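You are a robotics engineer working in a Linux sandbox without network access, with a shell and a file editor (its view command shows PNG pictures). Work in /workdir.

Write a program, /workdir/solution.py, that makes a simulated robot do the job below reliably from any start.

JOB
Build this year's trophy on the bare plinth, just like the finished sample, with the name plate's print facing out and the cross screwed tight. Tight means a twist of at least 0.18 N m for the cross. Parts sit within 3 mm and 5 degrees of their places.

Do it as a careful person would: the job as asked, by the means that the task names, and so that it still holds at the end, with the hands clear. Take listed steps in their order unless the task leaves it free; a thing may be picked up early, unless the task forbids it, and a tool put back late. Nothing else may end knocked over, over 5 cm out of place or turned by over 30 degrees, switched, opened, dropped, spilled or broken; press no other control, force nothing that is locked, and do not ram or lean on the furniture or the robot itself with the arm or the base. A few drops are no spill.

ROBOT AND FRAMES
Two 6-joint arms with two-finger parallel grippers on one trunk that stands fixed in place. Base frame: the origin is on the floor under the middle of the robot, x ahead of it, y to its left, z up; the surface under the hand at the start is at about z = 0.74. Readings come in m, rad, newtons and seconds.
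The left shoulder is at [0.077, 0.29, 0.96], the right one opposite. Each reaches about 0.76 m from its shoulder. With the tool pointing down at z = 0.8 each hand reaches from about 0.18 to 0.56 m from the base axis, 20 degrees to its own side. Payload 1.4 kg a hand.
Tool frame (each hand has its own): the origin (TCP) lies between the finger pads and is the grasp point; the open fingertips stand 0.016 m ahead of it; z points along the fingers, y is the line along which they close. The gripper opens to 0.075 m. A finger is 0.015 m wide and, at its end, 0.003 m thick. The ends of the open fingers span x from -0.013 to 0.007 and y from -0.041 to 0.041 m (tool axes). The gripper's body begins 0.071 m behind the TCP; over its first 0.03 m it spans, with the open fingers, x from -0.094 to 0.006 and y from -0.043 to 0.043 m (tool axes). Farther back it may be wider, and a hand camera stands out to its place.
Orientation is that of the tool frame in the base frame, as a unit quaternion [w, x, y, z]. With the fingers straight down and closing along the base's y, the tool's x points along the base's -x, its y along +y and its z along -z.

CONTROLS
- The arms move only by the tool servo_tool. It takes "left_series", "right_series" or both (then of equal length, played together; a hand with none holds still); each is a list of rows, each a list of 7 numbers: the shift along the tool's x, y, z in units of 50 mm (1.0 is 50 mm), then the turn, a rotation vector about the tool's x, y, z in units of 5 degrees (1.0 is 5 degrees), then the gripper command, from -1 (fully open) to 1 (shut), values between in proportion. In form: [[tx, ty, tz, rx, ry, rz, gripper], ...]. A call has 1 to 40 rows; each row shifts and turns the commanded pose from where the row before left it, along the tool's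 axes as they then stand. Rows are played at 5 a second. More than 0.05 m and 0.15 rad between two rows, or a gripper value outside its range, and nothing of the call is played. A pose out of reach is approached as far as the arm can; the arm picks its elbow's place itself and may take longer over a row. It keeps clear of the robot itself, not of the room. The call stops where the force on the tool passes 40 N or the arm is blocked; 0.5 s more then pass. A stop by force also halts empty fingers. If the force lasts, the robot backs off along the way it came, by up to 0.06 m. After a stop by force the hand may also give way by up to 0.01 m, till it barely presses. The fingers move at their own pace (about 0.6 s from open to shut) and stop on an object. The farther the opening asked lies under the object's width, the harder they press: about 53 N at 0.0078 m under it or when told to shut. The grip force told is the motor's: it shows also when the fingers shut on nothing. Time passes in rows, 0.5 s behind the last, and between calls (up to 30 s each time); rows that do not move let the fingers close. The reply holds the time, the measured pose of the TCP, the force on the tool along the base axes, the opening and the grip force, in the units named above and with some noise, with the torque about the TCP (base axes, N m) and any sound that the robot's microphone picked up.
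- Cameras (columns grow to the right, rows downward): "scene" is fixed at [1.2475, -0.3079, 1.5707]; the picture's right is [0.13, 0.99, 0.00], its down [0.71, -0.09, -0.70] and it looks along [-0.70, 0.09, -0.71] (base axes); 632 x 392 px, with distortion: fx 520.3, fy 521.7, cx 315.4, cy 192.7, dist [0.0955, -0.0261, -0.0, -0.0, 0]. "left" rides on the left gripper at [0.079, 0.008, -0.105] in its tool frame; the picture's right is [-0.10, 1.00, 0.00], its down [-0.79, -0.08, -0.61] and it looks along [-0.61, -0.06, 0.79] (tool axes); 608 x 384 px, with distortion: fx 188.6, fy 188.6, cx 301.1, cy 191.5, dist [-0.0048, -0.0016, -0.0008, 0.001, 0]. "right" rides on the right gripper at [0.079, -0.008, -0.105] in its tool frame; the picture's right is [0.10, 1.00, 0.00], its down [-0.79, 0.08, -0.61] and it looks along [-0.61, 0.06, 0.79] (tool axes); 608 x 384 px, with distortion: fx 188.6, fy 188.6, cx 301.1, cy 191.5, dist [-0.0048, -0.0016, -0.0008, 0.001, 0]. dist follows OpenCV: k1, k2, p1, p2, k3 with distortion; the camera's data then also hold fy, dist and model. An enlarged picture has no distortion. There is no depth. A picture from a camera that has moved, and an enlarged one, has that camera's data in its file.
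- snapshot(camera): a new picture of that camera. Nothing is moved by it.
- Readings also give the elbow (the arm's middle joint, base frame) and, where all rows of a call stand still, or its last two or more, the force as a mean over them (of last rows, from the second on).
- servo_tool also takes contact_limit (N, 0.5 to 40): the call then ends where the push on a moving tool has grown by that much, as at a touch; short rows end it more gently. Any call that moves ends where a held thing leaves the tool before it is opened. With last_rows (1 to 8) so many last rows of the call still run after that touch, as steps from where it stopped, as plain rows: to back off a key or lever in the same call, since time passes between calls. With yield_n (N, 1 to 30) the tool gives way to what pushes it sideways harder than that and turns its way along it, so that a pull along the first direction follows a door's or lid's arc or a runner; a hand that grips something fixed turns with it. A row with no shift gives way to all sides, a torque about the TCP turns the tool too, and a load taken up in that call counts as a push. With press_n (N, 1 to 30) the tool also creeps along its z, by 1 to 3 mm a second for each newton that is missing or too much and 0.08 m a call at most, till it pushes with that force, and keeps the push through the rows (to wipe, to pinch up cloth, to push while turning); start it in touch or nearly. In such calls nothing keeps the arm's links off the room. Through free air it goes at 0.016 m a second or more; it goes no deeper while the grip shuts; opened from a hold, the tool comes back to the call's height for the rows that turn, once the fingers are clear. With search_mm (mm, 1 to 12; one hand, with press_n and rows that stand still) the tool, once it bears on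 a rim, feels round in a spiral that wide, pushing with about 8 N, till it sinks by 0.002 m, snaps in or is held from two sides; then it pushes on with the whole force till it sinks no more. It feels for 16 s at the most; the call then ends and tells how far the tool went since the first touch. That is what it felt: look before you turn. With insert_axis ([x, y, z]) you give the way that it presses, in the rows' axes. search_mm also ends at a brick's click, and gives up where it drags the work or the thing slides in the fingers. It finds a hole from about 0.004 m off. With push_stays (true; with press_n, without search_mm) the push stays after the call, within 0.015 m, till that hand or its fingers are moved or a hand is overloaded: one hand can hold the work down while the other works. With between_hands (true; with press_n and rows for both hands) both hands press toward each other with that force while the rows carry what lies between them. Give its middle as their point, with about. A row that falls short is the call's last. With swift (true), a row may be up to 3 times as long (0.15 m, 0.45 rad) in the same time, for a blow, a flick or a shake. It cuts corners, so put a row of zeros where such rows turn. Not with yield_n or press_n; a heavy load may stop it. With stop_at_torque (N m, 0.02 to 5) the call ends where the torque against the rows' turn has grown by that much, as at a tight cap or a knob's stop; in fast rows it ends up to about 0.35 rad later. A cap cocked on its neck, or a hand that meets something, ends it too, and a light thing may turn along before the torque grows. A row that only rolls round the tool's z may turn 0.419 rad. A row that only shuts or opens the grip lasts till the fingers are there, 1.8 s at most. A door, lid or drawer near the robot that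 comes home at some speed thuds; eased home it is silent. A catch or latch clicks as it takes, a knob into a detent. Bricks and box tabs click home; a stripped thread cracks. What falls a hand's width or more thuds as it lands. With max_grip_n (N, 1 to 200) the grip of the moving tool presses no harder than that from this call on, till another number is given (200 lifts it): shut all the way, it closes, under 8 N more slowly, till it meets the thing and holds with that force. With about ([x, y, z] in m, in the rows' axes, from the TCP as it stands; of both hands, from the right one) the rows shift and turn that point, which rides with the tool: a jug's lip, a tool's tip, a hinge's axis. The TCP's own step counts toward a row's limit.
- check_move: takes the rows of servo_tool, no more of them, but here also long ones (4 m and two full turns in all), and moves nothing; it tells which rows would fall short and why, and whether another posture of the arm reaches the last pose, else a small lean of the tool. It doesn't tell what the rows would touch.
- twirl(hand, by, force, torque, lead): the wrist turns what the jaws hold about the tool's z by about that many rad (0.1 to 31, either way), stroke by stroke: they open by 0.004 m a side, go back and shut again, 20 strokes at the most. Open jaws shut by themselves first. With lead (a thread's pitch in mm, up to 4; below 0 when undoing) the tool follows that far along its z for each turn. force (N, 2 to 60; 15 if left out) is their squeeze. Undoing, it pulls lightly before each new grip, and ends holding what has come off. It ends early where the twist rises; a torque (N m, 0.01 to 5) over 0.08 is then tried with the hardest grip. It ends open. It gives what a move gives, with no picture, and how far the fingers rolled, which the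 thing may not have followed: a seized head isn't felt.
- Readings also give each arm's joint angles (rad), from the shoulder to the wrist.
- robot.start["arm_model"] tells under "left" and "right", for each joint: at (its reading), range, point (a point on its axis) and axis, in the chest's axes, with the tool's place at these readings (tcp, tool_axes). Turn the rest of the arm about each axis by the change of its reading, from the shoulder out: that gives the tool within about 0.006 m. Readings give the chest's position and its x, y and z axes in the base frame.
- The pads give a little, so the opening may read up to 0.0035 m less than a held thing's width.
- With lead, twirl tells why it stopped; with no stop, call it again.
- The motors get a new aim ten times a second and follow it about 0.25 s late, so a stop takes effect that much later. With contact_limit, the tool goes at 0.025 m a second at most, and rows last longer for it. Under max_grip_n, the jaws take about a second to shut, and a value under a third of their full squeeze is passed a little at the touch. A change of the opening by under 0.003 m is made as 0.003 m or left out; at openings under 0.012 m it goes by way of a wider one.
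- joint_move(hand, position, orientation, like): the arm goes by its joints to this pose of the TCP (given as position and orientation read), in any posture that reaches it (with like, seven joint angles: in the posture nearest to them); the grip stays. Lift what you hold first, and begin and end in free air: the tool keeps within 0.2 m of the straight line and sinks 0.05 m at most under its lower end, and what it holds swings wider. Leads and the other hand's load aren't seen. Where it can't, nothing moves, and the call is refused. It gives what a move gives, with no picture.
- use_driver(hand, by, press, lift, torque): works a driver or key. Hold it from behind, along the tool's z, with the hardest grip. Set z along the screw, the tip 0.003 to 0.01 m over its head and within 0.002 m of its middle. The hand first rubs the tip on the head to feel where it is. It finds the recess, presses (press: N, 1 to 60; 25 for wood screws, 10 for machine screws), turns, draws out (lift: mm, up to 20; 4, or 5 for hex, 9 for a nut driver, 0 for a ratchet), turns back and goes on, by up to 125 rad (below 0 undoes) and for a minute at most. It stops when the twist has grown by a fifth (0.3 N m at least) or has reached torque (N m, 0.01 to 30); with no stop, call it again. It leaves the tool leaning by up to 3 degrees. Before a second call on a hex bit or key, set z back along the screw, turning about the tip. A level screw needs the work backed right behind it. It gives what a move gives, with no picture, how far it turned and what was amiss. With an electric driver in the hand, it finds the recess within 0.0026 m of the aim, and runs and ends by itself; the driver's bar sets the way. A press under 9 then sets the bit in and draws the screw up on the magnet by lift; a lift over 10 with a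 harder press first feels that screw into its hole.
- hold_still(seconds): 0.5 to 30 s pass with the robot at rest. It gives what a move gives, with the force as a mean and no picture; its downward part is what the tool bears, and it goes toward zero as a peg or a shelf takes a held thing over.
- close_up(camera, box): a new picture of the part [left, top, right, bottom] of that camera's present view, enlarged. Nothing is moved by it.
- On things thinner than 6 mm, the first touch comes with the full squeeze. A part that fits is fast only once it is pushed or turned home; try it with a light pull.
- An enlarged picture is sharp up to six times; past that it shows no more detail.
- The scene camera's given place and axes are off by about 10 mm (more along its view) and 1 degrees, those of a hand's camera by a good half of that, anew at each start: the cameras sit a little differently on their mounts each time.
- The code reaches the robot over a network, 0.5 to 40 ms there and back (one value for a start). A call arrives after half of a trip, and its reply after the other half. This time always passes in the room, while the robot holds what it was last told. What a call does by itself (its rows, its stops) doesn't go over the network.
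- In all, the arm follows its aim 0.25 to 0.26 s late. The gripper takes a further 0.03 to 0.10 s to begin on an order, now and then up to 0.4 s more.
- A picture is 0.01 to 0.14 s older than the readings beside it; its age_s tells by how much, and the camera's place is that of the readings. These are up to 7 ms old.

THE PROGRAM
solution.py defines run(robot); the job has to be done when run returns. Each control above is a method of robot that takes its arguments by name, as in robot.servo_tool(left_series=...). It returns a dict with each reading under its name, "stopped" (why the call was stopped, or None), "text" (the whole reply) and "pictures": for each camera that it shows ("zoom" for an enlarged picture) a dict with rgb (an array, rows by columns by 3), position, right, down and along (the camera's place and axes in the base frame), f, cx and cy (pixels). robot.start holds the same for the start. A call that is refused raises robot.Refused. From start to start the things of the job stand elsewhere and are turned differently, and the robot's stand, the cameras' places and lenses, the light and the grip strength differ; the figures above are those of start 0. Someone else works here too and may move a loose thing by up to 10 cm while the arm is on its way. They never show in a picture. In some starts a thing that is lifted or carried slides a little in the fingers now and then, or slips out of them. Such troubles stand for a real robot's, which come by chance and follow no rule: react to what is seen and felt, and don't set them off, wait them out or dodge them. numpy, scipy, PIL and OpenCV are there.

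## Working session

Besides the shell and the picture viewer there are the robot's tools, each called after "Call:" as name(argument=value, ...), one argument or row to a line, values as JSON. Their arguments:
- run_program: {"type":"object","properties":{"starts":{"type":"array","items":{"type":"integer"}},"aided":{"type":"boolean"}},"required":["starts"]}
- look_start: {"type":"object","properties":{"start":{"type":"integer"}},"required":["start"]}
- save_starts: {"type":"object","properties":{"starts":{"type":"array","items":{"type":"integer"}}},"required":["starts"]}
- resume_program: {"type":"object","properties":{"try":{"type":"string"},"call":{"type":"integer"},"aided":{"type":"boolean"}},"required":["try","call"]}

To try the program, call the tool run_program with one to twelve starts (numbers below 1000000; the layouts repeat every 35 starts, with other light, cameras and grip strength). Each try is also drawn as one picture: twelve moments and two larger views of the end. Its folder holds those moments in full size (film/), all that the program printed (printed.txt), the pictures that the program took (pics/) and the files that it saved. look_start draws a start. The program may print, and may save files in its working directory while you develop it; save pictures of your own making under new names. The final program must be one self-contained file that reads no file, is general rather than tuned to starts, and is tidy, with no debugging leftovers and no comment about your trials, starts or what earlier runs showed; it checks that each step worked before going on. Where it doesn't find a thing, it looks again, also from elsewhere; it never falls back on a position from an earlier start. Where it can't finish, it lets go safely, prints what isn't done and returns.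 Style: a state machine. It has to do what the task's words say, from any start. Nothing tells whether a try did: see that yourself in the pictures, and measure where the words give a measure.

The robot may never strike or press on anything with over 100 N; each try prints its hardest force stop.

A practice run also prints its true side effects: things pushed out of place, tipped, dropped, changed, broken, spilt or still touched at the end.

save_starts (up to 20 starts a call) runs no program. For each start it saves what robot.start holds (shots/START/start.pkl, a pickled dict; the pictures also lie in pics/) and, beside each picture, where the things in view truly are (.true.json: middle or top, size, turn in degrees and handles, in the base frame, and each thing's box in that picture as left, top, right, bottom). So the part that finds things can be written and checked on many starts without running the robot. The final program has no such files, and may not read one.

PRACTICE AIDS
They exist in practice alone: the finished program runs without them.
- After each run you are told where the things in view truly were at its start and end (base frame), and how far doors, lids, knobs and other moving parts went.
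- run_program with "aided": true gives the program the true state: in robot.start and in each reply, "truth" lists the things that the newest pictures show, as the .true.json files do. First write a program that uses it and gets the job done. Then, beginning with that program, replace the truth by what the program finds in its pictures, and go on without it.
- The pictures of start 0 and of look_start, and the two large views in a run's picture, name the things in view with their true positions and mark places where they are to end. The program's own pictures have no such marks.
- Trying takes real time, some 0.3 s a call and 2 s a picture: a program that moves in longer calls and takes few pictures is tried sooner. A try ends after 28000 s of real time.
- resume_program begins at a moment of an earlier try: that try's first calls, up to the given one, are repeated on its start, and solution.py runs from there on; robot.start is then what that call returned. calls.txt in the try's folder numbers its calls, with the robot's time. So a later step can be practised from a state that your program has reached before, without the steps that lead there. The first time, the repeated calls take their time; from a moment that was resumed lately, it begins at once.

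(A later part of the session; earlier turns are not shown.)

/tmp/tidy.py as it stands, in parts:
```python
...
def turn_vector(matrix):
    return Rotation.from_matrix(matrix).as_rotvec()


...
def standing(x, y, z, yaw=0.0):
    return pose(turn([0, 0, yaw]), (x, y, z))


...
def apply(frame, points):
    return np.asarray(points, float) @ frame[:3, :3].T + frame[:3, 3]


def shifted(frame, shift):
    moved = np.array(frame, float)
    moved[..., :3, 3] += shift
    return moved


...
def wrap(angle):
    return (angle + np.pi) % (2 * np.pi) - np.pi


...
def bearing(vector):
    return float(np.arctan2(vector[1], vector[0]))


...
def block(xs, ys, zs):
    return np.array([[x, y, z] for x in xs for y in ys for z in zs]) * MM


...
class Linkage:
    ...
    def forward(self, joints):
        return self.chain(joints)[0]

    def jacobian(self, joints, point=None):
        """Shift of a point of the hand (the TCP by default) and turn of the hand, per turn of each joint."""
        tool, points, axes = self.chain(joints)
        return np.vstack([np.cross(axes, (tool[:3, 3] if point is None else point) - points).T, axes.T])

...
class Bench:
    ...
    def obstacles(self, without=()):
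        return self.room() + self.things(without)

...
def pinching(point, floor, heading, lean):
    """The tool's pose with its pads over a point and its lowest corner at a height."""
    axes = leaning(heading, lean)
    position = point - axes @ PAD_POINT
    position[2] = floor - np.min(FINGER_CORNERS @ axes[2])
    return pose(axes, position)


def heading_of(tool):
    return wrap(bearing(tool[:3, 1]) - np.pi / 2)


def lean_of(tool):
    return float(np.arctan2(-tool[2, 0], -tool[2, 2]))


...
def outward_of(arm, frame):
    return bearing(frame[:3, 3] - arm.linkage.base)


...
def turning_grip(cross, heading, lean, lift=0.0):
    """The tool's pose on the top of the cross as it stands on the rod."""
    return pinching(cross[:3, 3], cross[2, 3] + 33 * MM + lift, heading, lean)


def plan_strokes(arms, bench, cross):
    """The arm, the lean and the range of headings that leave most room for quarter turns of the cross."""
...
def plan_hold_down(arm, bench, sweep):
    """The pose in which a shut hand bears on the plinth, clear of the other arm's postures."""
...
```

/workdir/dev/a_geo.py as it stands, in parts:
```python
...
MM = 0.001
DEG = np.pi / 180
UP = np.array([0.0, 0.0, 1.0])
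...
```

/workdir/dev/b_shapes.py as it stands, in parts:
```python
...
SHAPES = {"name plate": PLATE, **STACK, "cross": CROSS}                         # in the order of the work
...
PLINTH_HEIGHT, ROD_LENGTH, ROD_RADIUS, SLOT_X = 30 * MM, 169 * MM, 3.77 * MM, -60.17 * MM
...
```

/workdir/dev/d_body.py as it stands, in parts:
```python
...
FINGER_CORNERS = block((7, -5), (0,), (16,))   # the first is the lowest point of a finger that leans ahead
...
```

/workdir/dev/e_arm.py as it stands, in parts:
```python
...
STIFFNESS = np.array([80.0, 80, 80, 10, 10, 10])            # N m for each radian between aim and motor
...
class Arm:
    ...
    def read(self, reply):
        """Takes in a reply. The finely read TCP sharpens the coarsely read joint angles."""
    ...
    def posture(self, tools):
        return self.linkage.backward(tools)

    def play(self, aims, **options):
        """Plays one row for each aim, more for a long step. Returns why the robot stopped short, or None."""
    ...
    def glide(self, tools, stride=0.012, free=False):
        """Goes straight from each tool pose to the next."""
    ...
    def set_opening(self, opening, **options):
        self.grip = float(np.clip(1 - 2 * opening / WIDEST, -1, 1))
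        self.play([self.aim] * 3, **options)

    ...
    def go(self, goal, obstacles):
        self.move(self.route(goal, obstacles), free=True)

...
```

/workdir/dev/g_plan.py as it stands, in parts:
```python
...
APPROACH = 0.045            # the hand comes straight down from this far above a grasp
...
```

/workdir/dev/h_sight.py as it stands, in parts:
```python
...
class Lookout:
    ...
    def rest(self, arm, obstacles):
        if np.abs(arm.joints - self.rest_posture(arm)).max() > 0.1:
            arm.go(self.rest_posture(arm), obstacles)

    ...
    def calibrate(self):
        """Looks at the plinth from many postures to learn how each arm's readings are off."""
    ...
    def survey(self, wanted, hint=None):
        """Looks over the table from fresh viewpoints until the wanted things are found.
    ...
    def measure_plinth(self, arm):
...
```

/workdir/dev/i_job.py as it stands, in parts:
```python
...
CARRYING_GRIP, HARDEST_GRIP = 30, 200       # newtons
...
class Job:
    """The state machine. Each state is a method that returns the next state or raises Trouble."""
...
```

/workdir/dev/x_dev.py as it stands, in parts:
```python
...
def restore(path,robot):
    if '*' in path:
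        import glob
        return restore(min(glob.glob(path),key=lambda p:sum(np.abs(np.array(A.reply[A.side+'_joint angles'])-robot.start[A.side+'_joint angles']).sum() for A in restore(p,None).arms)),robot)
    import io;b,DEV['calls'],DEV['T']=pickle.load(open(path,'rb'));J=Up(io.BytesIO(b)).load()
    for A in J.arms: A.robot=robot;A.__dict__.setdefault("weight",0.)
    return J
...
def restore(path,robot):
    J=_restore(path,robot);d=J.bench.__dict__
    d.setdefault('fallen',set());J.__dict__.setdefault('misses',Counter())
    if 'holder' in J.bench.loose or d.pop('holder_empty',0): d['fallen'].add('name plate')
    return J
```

```bash
cd /workdir && cat dev/g_plan.py; cat dev/ck.py; cat dev/e20.py; cat dev/x_dev.py
```

```text
# ---------------------------------------------------------------- the table, and ways to take things

TABLE = 0.74
TALLEST = 0.25              # nothing on the table stands higher than this
GRID = np.mgrid[0.14:0.87:0.04, -0.72:0.73:0.04].reshape(2, -1).T       # places at which the table is looked at
POST_OPENING = 26 * MM      # lets the fingers swing freely about the top of the cross
APPROACH = 0.045            # the hand comes straight down from this far above a grasp
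SKIM = 1.5 * MM             # the fingertips are aligned no lower than this over what a thing lies on
LEANS = np.arange(-24, 64, 3) * DEG


def footprint(points):
    """The least upright box around some points."""
    (x, y), (length, width), degrees = cv2.minAreaRect(np.float32(points[:, :2]) * 1000)
    return prism(x * MM, y * MM, points[:, 2].max(), length * MM, width * MM, degrees * DEG)


def solid(shape, frame):
    """The obstacle that a thing makes."""
    points = apply(frame, shape.points)
    if (isinstance(shape, TurnedPart) or shape is CROSS) and abs(frame[2, 2]) > 0.95:
        return prism(*frame[:2, 3], points[:, 2].max(), radius=shape.radius)
    return footprint(points)


def in_front(piece, points, eye):
    """Is the eye on a piece's side of that face of its box which parts it best from some points?"""
    faces = np.r_[np.eye(3), -np.eye(3)]
    extents = np.max(piece @ faces.T, 0)
    best = np.argmax(np.min(points @ faces.T, 0) - extents)
    return faces[best] @ eye < extents[best]


class Bench:
    """What is known of the table and the things on it."""

    def __init__(self):
        self.table = TABLE
        self.bare = np.zeros(len(GRID), bool)       # where the table's top has been seen
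        self.plinth = self.sample = None
        self.plinth_lost = False
        self.loose = {}                             # poses of the things that lie on the table
        self.last_seen = {}                         # their last known poses, which outlast a loss
        self.built = []                             # names of the things that are in place on the plinth
        self.fallen = set()                         # names of the things that may lie anyhow; the plate once it is out
        self.clutter = []                           # obstacles for whatever else was seen

    def enter(self, name, frame):
        self.loose[name] = self.last_seen[name] = frame
        place = np.r_[apply(frame, self.shapes[name].middle)[:2], self.table]
        self.clutter = [thing for thing in self.clutter if distances([thing], place) > 0.005]

    def add_clutter(self, obstacle):
        """Of two estimates of one thing, the lower one is kept."""
        same = [thing for thing in self.clutter if np.linalg.norm(thing[:2] - obstacle[:2]) < 0.025]
        self.clutter = [thing for thing in self.clutter if np.linalg.norm(thing[:2] - obstacle[:2]) >= 0.025]
        self.clutter.append(min(same + [obstacle], key=lambda thing: thing[2]))

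    @property
    def shapes(self):
        """What each thing looks like on the table."""
        return {**AT_REST, **{name: SHAPES[name] for name in self.fallen}}

    @property
    def grid(self):
        return np.c_[GRID, np.full(len(GRID), self.table)]

    def room(self):
        """The table, and walls to either side beyond which there may be anything."""
        sides = np.r_[GRID[self.bare, 1], -0.62, 0.5]
        return [prism(0.5, 0, self.table, 1.4, 3.0), prism(0.5, sides.min() - 0.5, 2.0, 2.0, 1.0),
                prism(0.5, sides.max() + 0.5, 2.0, 2.0, 1.0)]

    def unknown(self):
        """The obstacles while it is not known what stands where."""
        return self.obstacles() + [prism(0.8, 0, self.table + TALLEST, 0.9, 3.0), prism(0.5, 0, self.table + 0.06, 1.0, 3.0)]

    def covers(self, camera, name, points):
        """The other things that may hide some points from a camera, in the camera's frame."""
        solids = [(frame, piece) for other, frame in self.loose.items() if other != name
                  for piece in (self.shapes[other].pieces if other == "holder" else [self.shapes[other].points])]
        solids += [(self.plinth, np.vstack(placed(other))) for other in self.built
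                   if other != name and (name not in self.built or other == "name plate")]
        if name not in self.built:
            solids += [(self.plinth, piece) for piece in PLINTH_BLOCK + ROD]
        solids = [apply(inverse(camera) @ frame, piece) for frame, piece in solids
                  if in_front(piece, apply(inverse(frame), points), apply(inverse(frame), camera[:3, 3]))]
        return [piece for piece in solids if piece[:, 2].min() > 0.005]

    def floors(self, place):
        """The obstacles on which a thing near a place may lie, by name."""
        found = {"table": self.room()[0], "plinth": footprint(apply(self.plinth, PLINTH_POINTS))}
        if "holder" in self.loose:
            found["holder"] = footprint(apply(self.loose["holder"], HOLDER))
        return {name: floor for name, floor in found.items() if distances([floor], np.r_[place[:2], self.table]) < 0.04}

    def trophies(self, without=()):
        """The obstacles that the plinth, what is built on it and the sample make."""
        found = []
        for plinth, names in ((self.plinth, set(self.built) - set(without)), (self.sample, SHAPES)):
            if plinth is not None:
                found += [footprint(apply(plinth, PLINTH_POINTS))] * (plinth is self.sample or "plinth" not in without)
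                found += [solid(SHAPES[name], plinth @ goal_on_plinth(name)) for name in names]
        if self.plinth is not None and "rod" not in without:
            found.append(prism(*apply(self.plinth, ROD_LENGTH * UP), radius=ROD_RADIUS))
        return found

    def things(self, without=()):
        return (self.clutter + self.trophies(without)
                + [solid(self.shapes[name], frame) for name, frame in self.loose.items() if name not in without])

    def obstacles(self, without=()):
        return self.room() + self.things(without)

    def beside(self, name, frame):
        """The obstacles around a thing, and apart from them those beneath it."""
        lowest = apply(frame, SHAPES[name].points)[:, 2].min()
        under, floor = min(self.floors(frame[:3, 3]).items(), key=lambda item: abs(item[1][2] - lowest))
        floors = [np.r_[each[:2], min(each[2], lowest), each[3:]] for each in (floor, self.room()[0])]
        return self.things([name, under]) + self.room()[1:], floors

    def free_spots(self, name):
        near = cdist(GRID, GRID) < 0.06
        return self.grid[(near @ self.bare.astype(int) >= 7) & (distances(self.things([name]), self.grid) > 0.05)]


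def pinching(point, floor, heading, lean):
    """The tool's pose with its pads over a point and its lowest corner at a height."""
    axes = leaning(heading, lean)
    position = point - axes @ PAD_POINT
    position[2] = floor - np.min(FINGER_CORNERS @ axes[2])
    return pose(axes, position)


def heading_of(tool):
    return wrap(bearing(tool[:3, 1]) - np.pi / 2)


def lean_of(tool):
    return float(np.arctan2(-tool[2, 0], -tool[2, 2]))


def carrying(frame, hold, heading):
    """The tool's pose that holds a thing at a pose, turned about the thing's upright to give a heading."""
    swing = heading - heading_of(frame @ inverse(hold))
    return pose(turn(swing * UP) @ frame[:3, :3], frame[:3, 3]) @ inverse(hold)


def pivoted(hold, turning):
    """A hold after its thing has turned about the pads."""
    return pose(turn(turning), PAD_POINT) @ pose(None, -PAD_POINT) @ hold


def outward_of(arm, frame):
    return bearing(frame[:3, 3] - arm.linkage.base)


def workable(arm, tools, lifts, slack=0.07):
    """For each tool pose: does the arm reach it at all these heights above it?"""
    lifted = np.stack([shifted(np.array(tools), lift * UP) for lift in lifts], 1)
    return arm.linkage.slack(arm.posture(lifted)).min(1) > slack


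def odd_grasp_choices(name, frame, outward):
    """The grasps on a thing that is tipped over: pinches along a nearly level line, at some heights (mm) on its own axis."""
    shape, (x, y, z) = SHAPES[name], frame[:3, :3].T
    floor = apply(frame, shape.points)[:, 2].min() + SKIM
    if name == "name plate":
        pinches = [(WIDEST, y, (24, 30, 17, 10, 4)), (0.05, z, (17,)), (0.022, x, (26,))]
    elif name == "cross":
        pinches = [(0.048, x, (26,)), (0.058, z, (20,)), (POST_OPENING, y, (26,))]
    else:
        lines = [unit(np.cross(z, UP))] if abs(z[2]) < 0.95 else [unit(np.cross(z, level(outward + aside))) for aside in np.arange(6) * 30 * DEG]
        pinches = [(min(WIDEST, 2 * shape.radius + 0.016), line, ((shape.belly if z[2] < -0.9 else shape.waist) / MM,)) for line in lines]

    def choice(point, line, lean, extra):
        axes = leaning(bearing(line) - np.pi / 2, lean)
        axes = turn(np.arcsin(line[2]) * np.cross(axes[:, 1], UP)) @ axes
        position = point - axes @ PAD_POINT
        position[2] = max(position[2], floor - np.min(FINGER_CORNERS @ axes[2]))
        tool = pose(axes, position)
        return tool, 2 * abs(angle_between(axes[:, 2], -z) - 42 * DEG) + abs(wrap(heading_of(tool) - outward)) + extra

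    return [(opening, [choice(apply(frame, height * MM * UP), sign * line, lean, 0.7 * rank)
                       for rank, height in enumerate(heights) for sign in (1, -1) for lean in LEANS])
            for opening, line, heights in pinches if abs(line[2]) < 0.75]


def grasp_choices(name, frame, outward):
    """Families of tool poses that take a resting thing: the opening that they need, and each pose with its cost."""
    place = frame[:3, 3]

    def family(point, floor, headings, best_lean, weight, extra=0.0):
        return [(pinching(point, floor, heading, lean), weight * abs(lean - best_lean * DEG) + abs(wrap(heading - outward)) + extra)
                for lean in LEANS for heading in headings]

    if not usual(name, frame):
        return odd_grasp_choices(name, frame, outward)
    if name == "name plate":
        ahead = bearing(frame[:3, 0]) + np.array([0, np.pi])
        return [(WIDEST, family(place, place[2] + 18 * MM, ahead, 39, 4) + family(place, place[2] + 27 * MM, ahead, 39, 4, 2)),
                (0.022, family(place, place[2] + 20 * MM, ahead + np.pi / 2, 24, 2, 1))]
    if name == "cross":
        along = bearing(frame[:3, 2]) + np.array([0, np.pi])
        bar, middle = apply(frame, [26 * MM * UP, CROSS.middle])
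        return [(0.048, family(bar, bar[2] - 4.5 * MM, along, -6, 4)),
                (0.058, family(middle, bar[2] - 4.5 * MM, along + np.pi / 2, 30, 2, 1))]
    part, headings = STACK[name], outward + np.arange(-135, 136, 15) * DEG
    return [(min(WIDEST, part.width + 0.016), family(place, place[2] + part.pinch, headings, 44, 6)
             + family(place, place[2] + part.waist - 0.001, headings[7:12], 44, 6, 2))]


def deliverable(arm, bench, name, holds, opening, caution=1.0):
    """For each way of holding a thing: can the arm bring it to its place on the plinth?"""
    if name == "name plate":
        tools = bench.plinth @ goal_on_plinth(name) @ np.linalg.inv(holds)
        good = workable(arm, tools, (0, 0.05), 0.07 * caution)
        good &= (tools @ arm.mount)[:, 2, 3] > bench.plinth[2, 3] + 0.02 * caution
        for lift in (0, 0.03):
            postures = arm.posture(shifted(tools[good], lift * UP))
            good[good] = arm.clearance(postures, bench.obstacles([name]), opening, alone=True) > 0.006 * caution
        return good
    tip = bench.plinth @ pose(None, ROD_LENGTH * UP)
    tools = [carrying(tip, hold, outward_of(arm, tip)) for hold in holds]
    least, most = (60, 180) if name == "cross" else (33, 68)
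    steep = np.array([least < lean_of(tool) / DEG < most and abs(tool[2, 1]) < 0.3 for tool in tools])
    return steep & workable(arm, tools, (0.04, 0, -0.01) if name == "cross" else (0.04, 0, -0.05))


def layable(name, hold, opening):
    """The rests (rank and upward direction) in which a hand can leave a thing that it holds so."""
    spheres, ups = hand_spheres(opening), stable_ups(name, -hold[2, :3])
    lowest = np.min(apply(inverse(hold), spheres[:, :3]) @ ups.T - spheres[:, 3:], 0) - np.min(SHAPES[name].points @ ups.T, 0)
    return [(rank, up) for rank, up in enumerate(ups) if lowest[rank] > -0.002 and hold[2, :3] @ up < -0.3]


Grasp = namedtuple("Grasp", "cost arm frame hold opening")


def plan_grasps(arms, bench, name, frame):
    """The ways to take a thing, the best first. Those that lead straight to its place come before all others."""
    grasps, shape = [], SHAPES[name]
    marks, (things, floors) = apply(frame, (shape.middle + shape.corners) / 2), bench.beside(name, frame)
    for arm in arms:
        for opening, choices in grasp_choices(name, frame, outward_of(arm, frame)):
            tools, costs = map(np.array, zip(*choices))
            keep = workable(arm, tools, (0, APPROACH), 0.015)
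            if not keep.any():
                continue
            tools, holds, postures = tools[keep], np.linalg.inv(tools[keep]) @ frame, arm.posture(tools[keep])
            gaps = np.minimum(*(arm.clearance(arm.posture(shifted(tools, lift * UP)), things, opening, alone=True)
                                for lift in (0, APPROACH)))
            heights = arm.clearance(postures, floors, opening, alone=True)
            hidden = sum(weight * ~arm.sees(arm.posture(shifted(tools, lift * UP)), marks, things, opening, True).all(1)
                         for lift, weight in ((APPROACH, 4), (0.004, 2)))
            detours = np.array([0 if direct else 2 + min([rank for rank, _ in layable(name, hold, opening)], default=9)
                                for hold, direct in zip(holds, deliverable(arm, bench, name, holds, opening))])
            reach = np.linalg.norm(frame[:2, 3] - arm.linkage.base[:2])
            cramped = (250 * np.maximum(0.02 - gaps, 0) + 60 * np.maximum(0.08 - arm.linkage.slack(postures), 0)
                       + 500 * np.maximum(0.003 - heights, 0))
            costs = costs[keep] + cramped + hidden + 3 * reach + 10 * detours
            grasps += [Grasp(costs[index], arm, frame, holds[index], opening)
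                       for index in np.flatnonzero((gaps > 0.003) & (heights > 0.0005))]
    return sorted(grasps, key=lambda grasp: grasp.cost)


def plan_relay(arm, bench, name, hold):
    """A pose on free table in which the arm can leave a thing, for a better grasp."""
    arms, opening, trials = (arm, arm.other), min(arm.opening + 0.016, WIDEST), []
    taken_along = {"name plate": (1, 0, -1), "cross": UP}.get(name, -UP)
    for _, up in layable(name, hold, opening):
        rest = resting(SHAPES[name], Rotation.align_vectors([UP], [up])[0].as_matrix())
        frames = np.array([standing(*spot, yaw) @ rest for spot in bench.free_spots(name) for yaw in np.arange(0, 360, 20) * DEG]
                          ).reshape(-1, 4, 4)
        frames = frames[workable(arm, frames @ inverse(hold), (0, APPROACH), 0.12)]
        postures = arm.posture(frames @ inverse(hold))
        gaps = arm.clearance(postures, bench.things([name]) + bench.room()[1:], opening, True)
        fine = (gaps > 0.015) & (arm.clearance(postures, bench.room()[:1], opening, True) > -0.003)
        frames, gaps = frames[fine], gaps[fine]
        costs = [min(6 * abs(np.linalg.norm(frame[:2, 3] - each.linkage.base[:2]) - 0.42)
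                     + np.hypot(*way[:2]) * abs(wrap(bearing(way) - outward_of(each, frame))) for each in arms)
                 + 0.5 * abs(wrap(heading_of(frame @ inverse(hold)) - outward_of(arm, frame))) - 50 * min(gap, 0.04)
                 for frame, way, gap in zip(frames, frames[:, :3, :3] @ taken_along, gaps)]
        trials += [grasp for index in np.argsort(costs)[:10] for grasp in plan_grasps(arms, bench, name, frames[index])[:1]]
    if not trials:
        raise Trouble("there is no free place to put the %s" % name)
    return min(trials, key=lambda grasp: grasp.cost).frame


def turning_grip(cross, heading, lean, lift=0.0):
    """The tool's pose on the top of the cross as it stands on the rod."""
    return pinching(cross[:3, 3], cross[2, 3] + 33 * MM + lift, heading, lean)


def plan_strokes(arms, bench, cross):
    """The arm, the lean and the range of headings that leave most room for quarter turns of the cross."""
    best = []
    for arm, lean in ((arm, lean) for arm in arms for lean in np.array([55, 62, 69]) * DEG):
        headings = outward_of(arm, cross) + np.arange(-70, 71, 5) * DEG
        postures = arm.posture(np.array([turning_grip(cross, heading, lean) for heading in headings]))
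        gaps = arm.clearance(postures, bench.obstacles(SHAPES), POST_OPENING, alone=True)
        room = np.minimum(np.minimum(2 * arm.linkage.slack(postures), 0.3), np.nan_to_num(gaps) * 25)
        best += [(room[low:low + 21].min() - 0.002 * abs(low - 4) - 0.3 * (lean - 55 * DEG), arm, lean, headings[low:low + 21])
                 for low in range(9)]
    room, *choice = max(best, key=lambda choice: choice[0])
    if room < -0.08:
        raise Trouble("neither arm can turn the cross")
    return choice


def plan_hold_down(arm, bench, sweep):
    """The pose in which a shut hand bears on the plinth, clear of the other arm's postures."""
    points = apply(bench.plinth, block((-8, -35), (-46, 46), (0,)))
    choices = [(pinching(point, point[2], outward_of(arm, bench.plinth) + aside, lean), abs(lean - 0.6) + abs(aside) / 2 + index // 2)
               for index, point in enumerate(points) for lean in np.arange(20, 61, 5) * DEG for aside in np.arange(-70, 71, 10) * DEG]
    tools, costs = map(np.array, zip(*choices))
    keep = workable(arm, tools, (0, APPROACH))
    gaps = np.inf
    for lift in (0.012, APPROACH):
        postures = arm.posture(shifted(tools[keep], lift * UP))
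        gaps = np.minimum(gaps, np.minimum(arm.clearance(postures, bench.obstacles(), 0.0, alone=True) + 0.01,
                                           arm.apart(postures, arm.other, sweep, 0.0)))
    if not np.any(gaps > 0.012):
        raise Trouble("the %s hand has no room to hold the plinth down" % arm.side)
    return tools[keep][np.argmin(costs[keep] - 200 * np.minimum(gaps, 0.021))]
import sys,glob,time
sys.path[:0]=['/workdir','/workdir/dev']
for f in 'a_geo b_shapes c_view d_body e_arm f_find g_plan h_sight i_job x_truth x_dev'.split(): exec(compile(open('/workdir/dev/%s.py'%f).read(),f,'exec'),globals())
def ck(run,call):
    return restore(sorted(glob.glob('/workdir/runs/%s/ck_%04d*'%(run,call)),key=os.path.getmtime)[-1],None)
def shots(run):
    S=pickle.load(open('/workdir/runs/%s/shots.pkl'%run,'rb'));return S
def view_of(s):
    return View(dict(s['pic'],rgb=cv2.imdecode(s['jpg'],1)),s['camera'],s['colour'])
STOP_AFTER=5
def peek(J,n):
    if not DEV.get('T'): return
    T={t['name']:t for t in J.robot.snapshot(camera='scene').get('truth',())}
    LOG('      truth',[(t['centre'],t['yaw'],t['tilt']) for t in (T.get(n),T.get('bare plinth')) if t])
def main(robot):
    if RESUME: J=restore(RESUME,robot);J.robot=robot
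    else: J=Job(robot)
    J.run()

import pickle,os,time,traceback
np.set_printoptions(precision=2,suppress=True,linewidth=200)
DEV=dict(calls=0,shots=[],t0=time.time())
def LOG(*a):
    if 'solution' in globals().get('__file__','solution'): print(*a,file=open('log.txt','a'))
    else: print(*a)
class Counted:
    def __init__(s,r): s.r=r;s.start=r.start;s.Refused=r.Refused
    def __getattr__(s,n):
        def f(**k):
            if n=='servo_tool' and DEV.get('slip') is not None:
                key=DEV['slip'][0]+'_series';R=k.get(key,())
                if len(R)>=8:
                    i=int(DEV['slip'][1]*(len(R)-4))
                    for r in R[i:i+3]: r[6]=max(-1,1-2*(DEV['slip'][2]+.008)/WIDEST)
                    LOG('   DROP at row %d of %d'%(i,len(R)));DEV['slip']=None
            DEV['calls']+=1;x=getattr(s.r,n)(**k)
            if x.get('stopped') or 'sound' in x['text'].lower(): print('   !',DEV['calls'],x.get('stopped'),[l for l in x['text'].split('\n') if 'sound' in l.lower()])
            for t in x.get('truth',()): DEV.setdefault('T',{})[t['name']]=t
            return x
        return f
    def __reduce__(s): return (int,())
def note(*a,shot=None,**k):
    if shot:
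        A,p=shot;DEV['shots'].append(dict(pic={k:v for k,v in p.items() if k!='rgb'},jpg=cv2.imencode('.png',p['rgb'])[1],side=A.side,links=A.links,camera=A.camera,mount=A.mount,w=A.opening,call=DEV['calls'],colour=A.table_colour,fits=[],notes=[]));return
    text=' '.join('%.2f'%x if isinstance(x,float) else str(x) for x in a)
    if k and DEV['shots']: DEV['shots'][-1]['fits']+=list(k.values());DEV['shots'][-1]['notes'].append(text)
    if a: LOG('%d[%d]'%(DEV['calls'],len(DEV['shots'])-1),text)
def checkpoint(J,label):
    for A in J.arms: A.reply={k:v for k,v in A.reply.items() if k!='pictures'}
    pickle.dump((J.__dict__ and flat(J),DEV['calls'],DEV.get('T')),open('ck_%04d_%s.pkl'%(DEV['calls'],label.replace(' ','_')),'wb'))
class Pk(pickle.Pickler):
    def persistent_id(s,o): return o.__name__ if isinstance(o,type) and globals().get(o.__name__) is o and o.__module__==__name__ else None
class Up(pickle.Unpickler):
    def persistent_load(s,n): return globals()[n]
def flat(J):
    import io;b=io.BytesIO();Pk(b).dump(J);return b.getvalue()
def restore(path,robot):
    if '*' in path:
        import glob
        return restore(min(glob.glob(path),key=lambda p:sum(np.abs(np.array(A.reply[A.side+'_joint angles'])-robot.start[A.side+'_joint angles']).sum() for A in restore(p,None).arms)),robot)
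    import io;b,DEV['calls'],DEV['T']=pickle.load(open(path,'rb'));J=Up(io.BytesIO(b)).load()
    for A in J.arms: A.robot=robot;A.__dict__.setdefault("weight",0.)
    return J
def run(robot):
    robot=Counted(robot);DEV['T']={t['name']:t for t in robot.start.get('truth',())}
    try: main(robot)
    except Exception: traceback.print_exc()
    pickle.dump(DEV['shots'],open('shots.pkl','wb'));pickle.dump(DEV.get('nudges'),open('nudges.pkl','wb'));print('real time %.0f'%(time.time()-DEV['t0']))
def weigh(A,name):
    if not WEIGH: return
    A.ease();q=A.joints;r=[]
    for s in (1,-1,1,-1,1,-1):
        A.follow([q+s*np.array([0,0,.012,.02,0,0])],.01);A.play([A.aim]*2);r.append(A.aim-A.motors-SAG)
    A.move([q]);g=-A.linkage.weight_torques(q,1.)/STIFFNESS
    print('   weigh',name,'model %.2f'%A.weight,'J3,J4:',(np.mean(r,0)/g)[2:4])
WEIGH=False
_restore=restore
def restore(path,robot):
    J=_restore(path,robot);d=J.bench.__dict__
    d.setdefault('fallen',set());J.__dict__.setdefault('misses',Counter())
    if 'holder' in J.bench.loose or d.pop('holder_empty',0): d['fallen'].add('name plate')
    return J
```

```bash
cd /workdir && ls runs/050_start79 | grep -v '^ck' ; ls runs/050_start79 | grep TIGHTEN; ls runs/050_start102 | grep TIGHTEN; cat runs/050_start79/printed.txt | cut -c1-220 | tail -30; grep -n "pressed" runs/0{44,50}_*/log.txt | cut -c1-150
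```

```text
calls.txt
film
film.png
log.txt
nudges.pkl
pics
printed.txt
shots.pkl
solution.py
ck_0856_TIGHTEN_cross.pkl
ck_0879_TIGHTEN_cross.pkl
ck_0902_TIGHTEN_cross.pkl
ck_0925_TIGHTEN_cross.pkl
ck_0948_TIGHTEN_cross.pkl
ck_0971_TIGHTEN_cross.pkl
ck_0677_TIGHTEN_cross.pkl
ck_0700_TIGHTEN_cross.pkl
ck_0723_TIGHTEN_cross.pkl
ck_0746_TIGHTEN_cross.pkl
ck_0769_TIGHTEN_cross.pkl
Trouble in THREAD: the round foot did not go on the rod
   ! 871 stopped in row 9 (left hand): the arm was blocked (hand on something outside); the commanded pose is now the measured one []
   ! 872 stopped in row 9 (left hand): the arm was blocked (hand on something outside); the commanded pose is now the measured one []
   ! 873 stopped in row 9 (left hand): the arm was blocked (hand on something outside); the commanded pose is now the measured one []
Trouble in TIGHTEN: the left hand cannot keep up its push
   ! 894 stopped in row 9 (left hand): the arm was blocked (hand on something outside); the commanded pose is now the measured one []
   ! 895 stopped in row 9 (left hand): the arm was blocked (hand on something outside); the commanded pose is now the measured one []
   ! 896 stopped in row 9 (left hand): the arm was blocked (hand on something outside); the commanded pose is now the measured one []
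Trouble in TIGHTEN: the left hand cannot keep up its push
   ! 917 stopped in row 9 (left hand): the arm was blocked (hand on something outside); the commanded pose is now the measured one []
   ! 918 stopped in row 9 (left hand): the arm was blocked (hand on something outside); the commanded pose is now the measured one []
   ! 919 stopped in row 9 (left hand): the arm was blocked (hand on something outside); the commanded pose is now the measured one []
Trouble in TIGHTEN: the left hand cannot keep up its push
   ! 940 stopped in row 9 (left hand): the arm was blocked (hand on something outside); the commanded pose is now the measured one []
   ! 941 stopped in row 9 (left hand): the arm was blocked (hand on something outside); the commanded pose is now the measured one []
   ! 942 stopped in row 9 (left hand): the arm was blocked (hand on something outside); the commanded pose is now the measured one []
Trouble in TIGHTEN: the left hand cannot keep up its push
   ! 963 stopped in row 9 (left hand): the arm was blocked (hand on something outside); the commanded pose is now the measured one []
   ! 964 stopped in row 9 (left hand): the arm was blocked (hand on something outside); the commanded pose is now the measured one []
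   ! 965 stopped in row 9 (left hand): the arm was blocked (hand on something outside); the commanded pose is now the measured one []
Trouble in TIGHTEN: the left hand cannot keep up its push
   ! 986 stopped in row 9 (left hand): the arm was blocked (hand on something outside); the commanded pose is now the measured one []
   ! 987 stopped in row 9 (left hand): the arm was blocked (hand on something outside); the commanded pose is now the measured one []
   ! 988 stopped in row 9 (left hand): the arm was blocked (hand on something outside); the commanded pose is now the measured one []
Trouble in TIGHTEN: the left hand cannot keep up its push
real time 1280
runs/044_start13/log.txt:368:835[264] pressed [-2.7  -0.62 -4.54] [-0.6  1.2 18.9]
runs/044_start16/log.txt:349:764[243] pressed [-0.25 -0.25 -3.88] [ 0.5  0.6 16.9]
runs/044_start18/log.txt:391:911[278] pressed [-2.9   2.72 -4.81] [-0.9 -0.1 12. ]
runs/044_start19/log.txt:296:630[204] pressed [-4.23 -1.58 -4.76] [ 0.5  0.  19.3]
runs/044_start20/log.txt:285:629[193] pressed [-1.45 -1.87 -4.38] [-1.1  0.  19.7]
runs/044_start21/log.txt:300:669[205] pressed [-3.95 -0.56 -5.27] [-0.4 -0.2 19.2]
runs/044_start22/log.txt:304:648[205] pressed [-2.6  -2.57 -5.58] [-0.2  0.4 19. ]
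runs/044_start23/log.txt:304:669[204] pressed [-2.33 -2.81 -6.94] [ 0.7  0.  19.9]
runs/044_start24/log.txt:311:677[213] pressed [-2.05 -2.55 -4.23] [-0.9  0.7 19.9]
runs/044_start25/log.txt:331:748[232] pressed [-1.06 -2.18 -3.84] [-0.9 -0.3 21.1]
runs/044_start26/log.txt:310:666[209] pressed [-0.64 -1.41 -4.14] [-0.1  1.1 19.1]
runs/044_start28/log.txt:300:648[203] pressed [-3.6  -1.07 -4.11] [-0.6  0.1 18.9]
runs/050_start100/log.txt:302:661[205] pressed [-2.3  -1.71 -5.36] [-1.2 -0.5 19.4]
runs/050_start70/log.txt:314:698[210] pressed [-1.24 -1.29 -2.23] [-0.5  0.3 13.9]
runs/050_start71/log.txt:326:709[222] pressed [-4.11 -1.67 -4.28] [-1.1 -0.6 19.2]
runs/050_start73/log.txt:326:699[217] pressed [-3.75 -0.36 -4.26] [-0.5  0.2 19.4]
runs/050_start74/log.txt:331:684[220] pressed [-3.71 -2.9  -5.51] [ 1.1  0.  19.8]
runs/050_start77/log.txt:302:716[207] pressed [ 0.01 -0.61 -1.99] [ 1.  -0.2 13.1]
runs/050_start82/log.txt:328:719[214] pressed [-1.9  -1.49 -5.55] [-0.4  0.1 17.9]
runs/050_start84/log.txt:367:769[242] pressed [-4.86 -1.26 -4.74] [-0.2  0.5 19.4]
runs/050_start97/log.txt:301:623[208] pressed [-1.54 -2.21 -4.27] [-1.1  0.8 20.4]
runs/050_start99/log.txt:336:695[221] pressed [-0.65  2.02 -2.17] [ 0.8 -0.8 12.6]
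```

```bash
cd /workdir && cat dev/d_body.py; cat mk.sh l.sh build.py
```

```text
# ---------------------------------------------------------------- the arms' geometry

MOVING = [0, 1, 3, 4, 5, 6]                    # the third of the seven listed joints is rigid
STRAIGHT = np.array([0, 0, np.pi / 2, 0, np.pi / 2, 0])      # upper arm upright, forearm and tool ahead
WIDEST = 75 * MM
PAD_POINT = np.array([3.5, 0, 12.5]) * MM      # where the pads meet a thing, in the tool's frame
FINGER_CORNERS = block((7, -5), (0,), (16,))   # the first is the lowest point of a finger that leans ahead


def spin(axis, angles):
    """Rotation matrices about one axis, for an array of angles."""
    skew = np.cross(np.eye(3), axis)
    return np.eye(3) + np.sin(angles)[..., None, None] * skew + (1 - np.cos(angles))[..., None, None] * (skew @ skew)


class Linkage:
    """Forward and inverse kinematics of one arm."""

    def __init__(self, model, chest):
        self.stand = np.eye(4)          # how the arm's mount lies off its place
        self.zero = np.array(model["at"])[MOVING]
        self.limits = np.array(model["range"])[MOVING]
        self.points = np.array(model["point"])[MOVING] + chest
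        self.axes = np.array([unit(axis) for axis in np.array(model["axis"])[MOVING]])
        self.tool = pose(Rotation.from_matrix(np.array(model["tool_axes"]).T).as_matrix(), model["tcp"] + chest)
        self.tool, self.points, self.axes = self.chain(STRAIGHT)
        self.zero = STRAIGHT
        self.base = self.points[0]
        self.wrist = np.array([self.points[4, 0], self.points[5, 1], self.points[5, 2]])
        self.wrist_in_tool = apply(inverse(self.tool), self.wrist)

    def chain(self, joints):
        """Tool pose, joint points and joint axes for one posture or an array of them."""
        joints = np.asarray(joints, float)
        rotation = np.broadcast_to(self.stand[:3, :3], joints.shape[:-1] + (3, 3))
        shift = np.broadcast_to(self.stand[:3, 3], joints.shape[:-1] + (3,))
        points, axes = [], []
        for index, (point, axis) in enumerate(zip(self.points, self.axes)):
            points.append(rotation @ point + shift)
            axes.append(rotation @ axis)
            rotation = rotation @ spin(axis, joints[..., index] - self.zero[index])
            shift = points[-1] - rotation @ point
        tool = np.zeros(joints.shape[:-1] + (4, 4))
        tool[..., :3, :] = rotation @ self.tool[:3]
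        tool[..., :3, 3] += shift
        tool[..., 3, 3] = 1
        return tool, np.stack(points, -2), np.stack(axes, -2)

    def forward(self, joints):
        return self.chain(joints)[0]

    def jacobian(self, joints, point=None):
        """Shift of a point of the hand (the TCP by default) and turn of the hand, per turn of each joint."""
        tool, points, axes = self.chain(joints)
        return np.vstack([np.cross(axes, (tool[:3, 3] if point is None else point) - points).T, axes.T])

    def backward(self, tools):
        """The elbow-up posture for one tool pose or an array of them; NaN where the arm is too short."""
        tools = inverse(self.stand) @ tools
        rotation = tools[..., :3, :3]
        wrist = rotation @ self.wrist_in_tool + tools[..., :3, 3] - self.base
        swing = np.arctan2(wrist[..., 1], wrist[..., 0])
        local = spin(UP, -swing) @ rotation
        yaw = np.arcsin(np.clip(local[..., 1, 2], -1, 1))
        pitch = np.arctan2(-local[..., 2, 2], local[..., 0, 2])
        roll = np.arctan2(-local[..., 1, 0], local[..., 1, 1])
        shoulder, upper, fore = (v[0] + 1j * v[2] for v in np.diff(self.points[:4], axis=0))
        target = (np.hypot(wrist[..., 0], wrist[..., 1]) + 1j * wrist[..., 2] - shoulder
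                  - (self.wrist[0] - self.points[3, 0]) * np.exp(-1j * pitch))
        cosine = (np.abs(target) ** 2 + abs(upper) ** 2 - abs(fore) ** 2) / (2 * np.abs(target) * abs(upper))
        rise = np.angle(target) + np.arccos(np.where(np.abs(cosine) < 0.995, cosine, np.nan))
        first = np.angle(upper) - rise
        second = np.angle(fore) - np.angle(target - abs(upper) * np.exp(1j * rise))
        turns = np.stack([swing, first, second - first, pitch - second, yaw, -roll], -1)
        return STRAIGHT + turns * np.sign(self.axes[np.arange(6), [2, 1, 1, 1, 2, 0]])

    def weight_torques(self, joints, load=None):
        """Roughly the torque about each joint of the arm's own weight, or else of a load between the pads."""
        tool, points, axes = self.chain(joints)
        lumps = ((10.3, points[..., 2, :], 2), (13.7, points[..., 3, :], 3), (5.4, tool[..., :3, 3], 4))
        if load is not None:
            lumps = ((load, tool[..., :3, :] @ np.r_[PAD_POINT, 1], 6),)
        return sum(np.sum(axes * np.cross(place[..., None, :] - points, -weight * UP), -1) * (np.arange(6) < borne_by)
                   for weight, place, borne_by in lumps)

    def slack(self, joints):
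        """How far a posture keeps from the joints' ends (rad) and from full stretch (dm); negative if out of reach."""
        margins = np.minimum(joints - self.limits[:, 0], self.limits[:, 1] - joints) - [0, 0, 0, 0, 0.3, 0]
        upper, fore = np.diff(self.points[1:4], axis=0)
        bend = angle_between(upper, fore) + joints[..., 2] - STRAIGHT[2]
        stretch = 10 * (np.linalg.norm(upper) + np.linalg.norm(fore)) * (0.995 - np.cos(bend / 2))
        return np.nan_to_num(np.minimum(margins.min(-1), stretch), nan=-1.0)


def hand_spheres(opening):
    """Spheres (tool x, y, z and radius) that fill the fingers, the gripper's body and its camera."""
    spheres = []
    for side in (-1, 1):
        for x, z in ((5, 14), (-4, 14), (4, 3), (-12, 3), (3, -12), (-22, -10), (0, -28), (-20, -28), (-36, -26),
                     (-3, -48), (-26, -48), (-52, -48), (-2, -64), (-30, -64), (-60, -64), (-86, -64)):
            radius = np.interp(z, (-64, 14), (11, 2))
            spheres.append((x, side * (opening / MM / 2 + np.interp(z, (-64, 14), (20, 2))), z, radius))
    spheres += [(x, y, -79, 16) for x in (-8, -32, -58, -82) for y in (-30, 0, 30)]
    spheres += [(-44, 0, z, 32) for z in (-115, -145, -175)] + [(-82, 0, -103, 16)]
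    spheres += [(x, 0, -124, 9) for x in (0, 15, 30, 45, 60)] + [(88, y, -124, 17) for y in (-7, 7)]
    return np.array(spheres) * MM


def arm_spheres(linkage, joints, opening, load=None):
    """Centres (one set for each posture) and radii of spheres that fill the hand, its load and the arm."""
    tool, points, axes = linkage.chain(np.atleast_2d(joints))
    local = hand_spheres(opening) if load is None else np.vstack([hand_spheres(opening), load])
    centres = [local[:, :3] @ tool[:, :3, :3].swapaxes(1, 2) + tool[:, None, :3, 3]]
    outward = axes[:, 4] * np.sign(linkage.axes[4, 2])
    centres.append(np.stack([points[:, 4] + 0.022 * outward, points[:, 3] + 0.02 * outward], 1))
    for start, end, shares in ((3, 2, (0.2, 0.4, 0.6, 0.8, 1.0)), (2, 1, (0.3, 0.55))):
        centres.append(np.stack([points[:, start] + s * (points[:, end] - points[:, start]) for s in shares], 1))
    return np.concatenate(centres, 1), np.r_[local[:, 3], 0.052, 0.056, np.full(7, 0.05)]


def prism(x, y, top, length=0.0, width=0.0, yaw=0.0, radius=0.0):
    """An upright obstacle: a box, a cylinder or a box with round corners."""
    return np.array([x, y, top, length / 2, width / 2, yaw, radius])


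def distances(prisms, centres):
    """Distance of each centre to the nearest prism."""
    x, y, top, half_length, half_width, yaw, radius = np.asarray(prisms).T
    dx, dy = centres[..., 0, None] - x, centres[..., 1, None] - y
    along = np.abs(dx * np.cos(yaw) + dy * np.sin(yaw)) - half_length
    across = np.abs(dy * np.cos(yaw) - dx * np.sin(yaw)) - half_width
    side = np.hypot(np.maximum(along, 0), np.maximum(across, 0)) + np.minimum(np.maximum(along, across), 0) - radius
    above = centres[..., 2, None] - top
    return (np.hypot(np.maximum(side, 0), np.maximum(above, 0)) + np.minimum(np.maximum(side, above), 0)).min(-1)

#!/bin/bash
# usage: [R=checkpoint] mk.sh file...   (dev files after the library)
cd /workdir/dev && cat a_geo.py b_shapes.py c_view.py d_body.py e_arm.py f_find.py g_plan.py h_sight.py i_job.py $(for f in "$@"; do echo $f.py; done) > ../solution.py && echo "RESUME='$R'" >> ../solution.py && python3 -m py_compile ../solution.py && rm -rf ../__pycache__
cat /workdir/runs/$1/log.txt 2>/dev/null | sed 's/  */ /g' | grep -v '^$' | cut -c1-${2:-200}
"""Builds the tidy solution.py from the library (drops the development lines)."""
import re,ast,sys
HEAD='''"""Builds the trophy: the name plate into its slot, nine turned parts on to the rod, and the cross screwed tight.

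The arms are soft and their readings are off, so each arm is first calibrated against the plinth, and every
fine move is measured with the hand cameras by fitting the known shapes of the things to edges in the pictures.
The class Job, at the end, is the state machine.
"""

'''
TAIL='''

def run(robot):
    Job(robot).run()
'''
s=''.join(open('/workdir/dev/%s.py'%f).read() for f in 'a_geo b_shapes c_view d_body e_arm f_find g_plan h_sight i_job'.split())
s=''.join(l for l in s.splitlines(True) if not(re.match(r'\s*(note|checkpoint|peek)\(',l) or l.rstrip().endswith('#dev')))
s=re.sub(r'(\S)\n{2,}(# -{20})',r'\1\n\n\n\2',HEAD+s.rstrip()+'\n'+TAIL)
tree=ast.parse(s)
names=[n.id for n in ast.walk(tree) if isinstance(n,ast.Name) and isinstance(n.ctx,ast.Load)]+[n.attr for n in ast.walk(tree) if isinstance(n,ast.Attribute) and isinstance(n.ctx,ast.Load)]
defs=[n.name for n in ast.walk(tree) if isinstance(n,(ast.FunctionDef,ast.ClassDef))]+[n.id for t in tree.body if isinstance(t,ast.Assign) for g in t.targets for n in ast.walk(g) if isinstance(n,ast.Name)]+[n.attr for n in ast.walk(tree) if isinstance(n,ast.Attribute) and isinstance(n.ctx,ast.Store)]+[a.asname or a.name for t in tree.body if isinstance(t,(ast.Import,ast.ImportFrom)) for a in t.names]
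states=re.findall(r'(\w+) = auto\(\)',s)
print('unused:',sorted({d for d in defs if d not in names and not d.startswith('__') and d.upper() not in states}))
for f in [n for n in ast.walk(tree) if isinstance(n,ast.FunctionDef)]:
    st={n.id for n in ast.walk(f) if isinstance(n,ast.Name) and isinstance(n.ctx,ast.Store)}|{a.arg for a in f.args.args};ld={n.id for n in ast.walk(f) if isinstance(n,ast.Name) and isinstance(n.ctx,ast.Load)}
    if st-ld-{'_','self'}: print('unused in',f.name,st-ld-{'_','self'})
import builtins
known=set(dir(builtins))|set(defs)|{n.id for n in ast.walk(tree) if isinstance(n,ast.Name) and isinstance(n.ctx,ast.Store)}|{n.arg for n in ast.walk(tree) if isinstance(n,ast.arg)}|{n.name for n in ast.walk(tree) if isinstance(n,ast.ExceptHandler)}
print('undefined:',{n.id for n in ast.walk(tree) if isinstance(n,ast.Name)}-known)
print('long:',[i+1 for i,l in enumerate(s.splitlines()) if len(l)>140],'lines',s.count('\n'))
print('suspect:',re.findall(r".*(?:note\(|DEV|peek|#dev|STOP_AFTER|').*",re.sub(r'"""[\s\S]*?"""|".*?"|#.*','',s))[:10])
open(sys.argv[1] if len(sys.argv)>1 else '/workdir/solution.py','w').write(s)
```

```bash
cd /workdir && sed -n '864,876p' runs/050_start79/calls.txt | cut -c1-400; for r in 044_start16 044_start18 050_start70 050_start77 050_start82 050_start99; do echo $r $(grep -c blocked runs/$r/printed.txt); done
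cat > dev/t67.py <<'E'
from ck import *
import re
for run in sorted(glob.glob('runs/044_*')+glob.glob('runs/050_*')):
    cks=sorted(glob.glob(run+'/ck_*TIGHTEN*'))
    if not cks: continue
    J=restore(cks[0],None);bench=J.bench
    cross = standing(*apply(bench.plinth, (ROD_LENGTH - 0.004) * UP), bearing(bench.last_seen["cross"][:3, 0]))
    arm, lean, headings = plan_strokes(J.arms, bench, cross)
    sweep=arm.posture(np.array([turning_grip(cross, heading, lean) for heading in headings[::5]]))
    o=arm.other
    tool=plan_hold_down(o,bench,sweep);q=o.posture(tool)
    Jc=o.linkage.jacobian(q,apply(tool,FINGER_CORNERS[0]))
    give=Jc[:3].T@(-22*UP)/STIFFNESS
    t2=o.linkage.forward(q+give)
    nb=open(run+'/printed.txt').read().count('blocked')
    print(run[5:],o.side,'plinth',bench.plinth[:2,3].round(2),'lean %.0f'%(lean_of(tool)/DEG),'aside %.0f'%(wrap(heading_of(tool)-outward_of(o,bench.plinth))/DEG),'give',(give*1000).round(0),'shift',((t2-tool)[:3,3]/MM).round(0),'%.0f'%(np.linalg.norm((t2-tool)[:3,3])/MM),'turn %.2f'%np.linalg.norm(turn_vector(t2[:3,:3]@tool[:3,:3].T)),'blocked',nb)
E
OMP_NUM_THREADS=1 python3 dev/t67.py
```

```text
864 1040.5 s servo_tool
865 1041.3 s joint_move
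866 1041.3 s close_up
867 1043.6 s servo_tool
868 1044.3 s servo_tool
869 1045.3 s servo_tool
870 1046.0 s servo_tool
871 1048.8 s servo_tool
872 1051.7 s servo_tool
873 1054.5 s servo_tool
874 1055.6 s servo_tool
875 1057.3 s servo_tool
876 1058.5 s servo_tool
044_start16 1
044_start18 2
050_start70 2
050_start77 2
050_start82 1
050_start99 2
044_start13 right plinth [ 0.42 -0.11] lean 60 aside 30 give [  1.  96.  62. 303. 153.  -0.] shift [-98. -34. -76.] 129 turn 0.48 blocked 0
044_start16 right plinth [0.42 0.09] lean 60 aside 40 give [  1. 128.  79. 279. 170.   0.] shift [ -82.  -79. -104.] 154 turn 0.51 blocked 1
044_start18 left plinth [ 0.51 -0.11] lean 60 aside -40 give [  2. 152.  92. 292. 160.   0.] shift [ -97.   81. -132.] 183 turn 0.56 blocked 2
044_start19 right plinth [ 0.42 -0.12] lean 60 aside 30 give [  1.  94.  61. 300. 155.  -0.] shift [-97. -32. -74.] 126 turn 0.48 blocked 0
044_start20 right plinth [0.48 0.04] lean 55 aside 40 give [  2. 132.  82. 258. 164.  -0.] shift [ -93.  -69. -103.] 155 turn 0.50 blocked 0
044_start21 right plinth [ 0.42 -0.11] lean 60 aside 30 give [  1.  95.  60. 303. 152.  -0.] shift [-98. -33. -75.] 128 turn 0.48 blocked 0
044_start22 right plinth [ 0.47 -0.01] lean 60 aside 30 give [  2. 123.  78. 331. 129.  -0.] shift [-109.  -60. -103.] 161 turn 0.55 blocked 0
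044_start23 right plinth [ 0.47 -0.06] lean 60 aside 30 give [  1. 114.  73. 323. 136.  -0.] shift [-109.  -46.  -94.] 151 turn 0.53 blocked 0
044_start24 right plinth [ 0.43 -0.01] lean 55 aside 40 give [  1. 112.  70. 242. 175.   0.] shift [-85. -59. -81.] 132 turn 0.46 blocked 0
044_start25 right plinth [0.43 0.05] lean 55 aside 40 give [  2. 123.  77. 253. 167.  -0.] shift [-83. -73. -93.] 145 turn 0.48 blocked 0
044_start26 right plinth [ 0.43 -0.11] lean 60 aside 30 give [  1. 100.  63. 307. 149.  -0.] shift [-101.  -34.  -79.] 133 turn 0.49 blocked 0
044_start28 right plinth [ 0.43 -0.06] lean 55 aside 40 give [  1. 104.  67. 232. 182.  -0.] shift [-85. -50. -74.] 123 turn 0.44 blocked 0
050_start100 right plinth [0.43 0.03] lean 60 aside 30 give [  1. 119.  76. 332. 129.  -0.] shift [-99. -72. -99.] 157 turn 0.54 blocked 0
050_start102 right plinth [0.5 0. ] lean 60 aside 40 give [  1. 130.  79. 274. 175.  -0.] shift [ -98.  -58. -105.] 155 turn 0.51 blocked 15
050_start70 right plinth [ 0.54 -0.03] lean 60 aside 40 give [  1. 134.  82. 277. 173.  -0.] shift [-104.  -51. -111.] 160 turn 0.52 blocked 2
050_start71 right plinth [ 0.38 -0.01] lean 60 aside 30 give [  1. 100.  63. 316. 141.   0.] shift [-90. -61. -80.] 135 turn 0.50 blocked 0
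050_start73 right plinth [ 0.43 -0.11] lean 60 aside 30 give [  1.  99.  64. 307. 149.   0.] shift [-101.  -33.  -79.] 133 turn 0.49 blocked 0
050_start74 right plinth [0.43 0.09] lean 60 aside 30 give [  1. 129.  81. 340. 122.   0.] shift [ -97.  -86. -110.] 170 turn 0.56 blocked 0
050_start77 right plinth [0.54 0.  ] lean 60 aside 40 give [  2. 139.  84. 280. 169.  -0.] shift [-104.  -57. -116.] 166 turn 0.53 blocked 2
050_start79 left plinth [ 0.58 -0.01] lean 60 aside -40 give [  1. 152.  91. 288. 164.   0.] shift [-111.   58. -132.] 182 turn 0.55 blocked 18
050_start82 right plinth [0.48 0.08] lean 60 aside 40 give [  1. 136.  83. 283. 167.  -0.] shift [ -91.  -75. -113.] 163 turn 0.53 blocked 1
050_start84 right plinth [ 0.37 -0.06] lean 60 aside 20 give [  1.  93.  59. 363. 102.   0.] shift [-102.  -55.  -79.] 141 turn 0.52 blocked 0
050_start97 right plinth [ 0.44 -0.06] lean 60 aside 30 give [  1. 107.  68. 318. 141.   0.] shift [-103.  -47.  -87.] 143 turn 0.51 blocked 0
050_start99 left plinth [ 0.54 -0.05] lean 60 aside -40 give [  1. 147.  89. 287. 165.  -0.] shift [-104.   68. -127.] 177 turn 0.55 blocked 2
```

```bash
cd /workdir && cat > dev/e31.py <<'E'
def main(robot):
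    J=Job(robot);J.calibrate();J.lookout.survey(list(SHAPES));bench=J.bench
    arm=J.arms[0 if bench.plinth[0,3]>0.55 else 1];s=-1 if arm.side=='left' else 1
    J.lookout.rest(arm.other,bench.obstacles())
    arm.set_opening(0.0,max_grip_n=CARRYING_GRIP)
    pts=apply(bench.plinth, block((-8,), (-46, 46), (0,)));point=pts[np.argmax(-s*pts[:,1])]
    for lean,aside in ((60,40),(55,40),(60,30),(35,20)):
        tool=pinching(point,point[2],outward_of(arm,bench.plinth)+s*aside*DEG,lean*DEG)
        arm.go(arm.posture(shifted(tool, APPROACH * UP)), bench.obstacles())
        tool = shifted(tool, (arm.camera @ J.lookout.measure_plinth(arm) - bench.plinth)[:3, 3])
        for how in ('old','steps','ramp'):
            arm.glide([shifted(tool, 0.003 * UP)]);arm.glide([shifted(tool, -0.002 * UP)], 0.004)
            give = arm.linkage.jacobian(arm.joints, apply(arm.tool, FINGER_CORNERS[0]))[:3].T @ (-22*UP) / STIFFNESS
            base=arm.easy_aim;t0=arm.reply['time']
            def say(w,st): print(lean,aside,how,w,'STOP' if st else 'ok',arm.force,'d',((arm.tool-tool)[:3,3]/MM).round(1),'q',arm.motors,'t %.1f'%(arm.reply['time']-t0))
            if how=='old': say(1,arm.play([*np.linspace(arm.aim, base+give, 8)[1:], base+give, base+give]))
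            if how=='ramp': say(1,arm.play([*np.linspace(arm.aim, base+give, 6)[1:]]))
            if how=='steps':
                for sh in (.2,.4,.6,.8,1.):
                    st=arm.play([base+sh*give]);say(sh,st)
                    if st: break
            robot.hold_still(seconds=1);arm.read(robot.hold_still(seconds=.5));say('after',0)
            arm.glide([shifted(tool, 0.02 * UP)],free=True)
        arm.glide([shifted(tool, APPROACH * UP)],free=True)
E
./mk.sh x_truth x_dev e31
```

```text
(no output)
```

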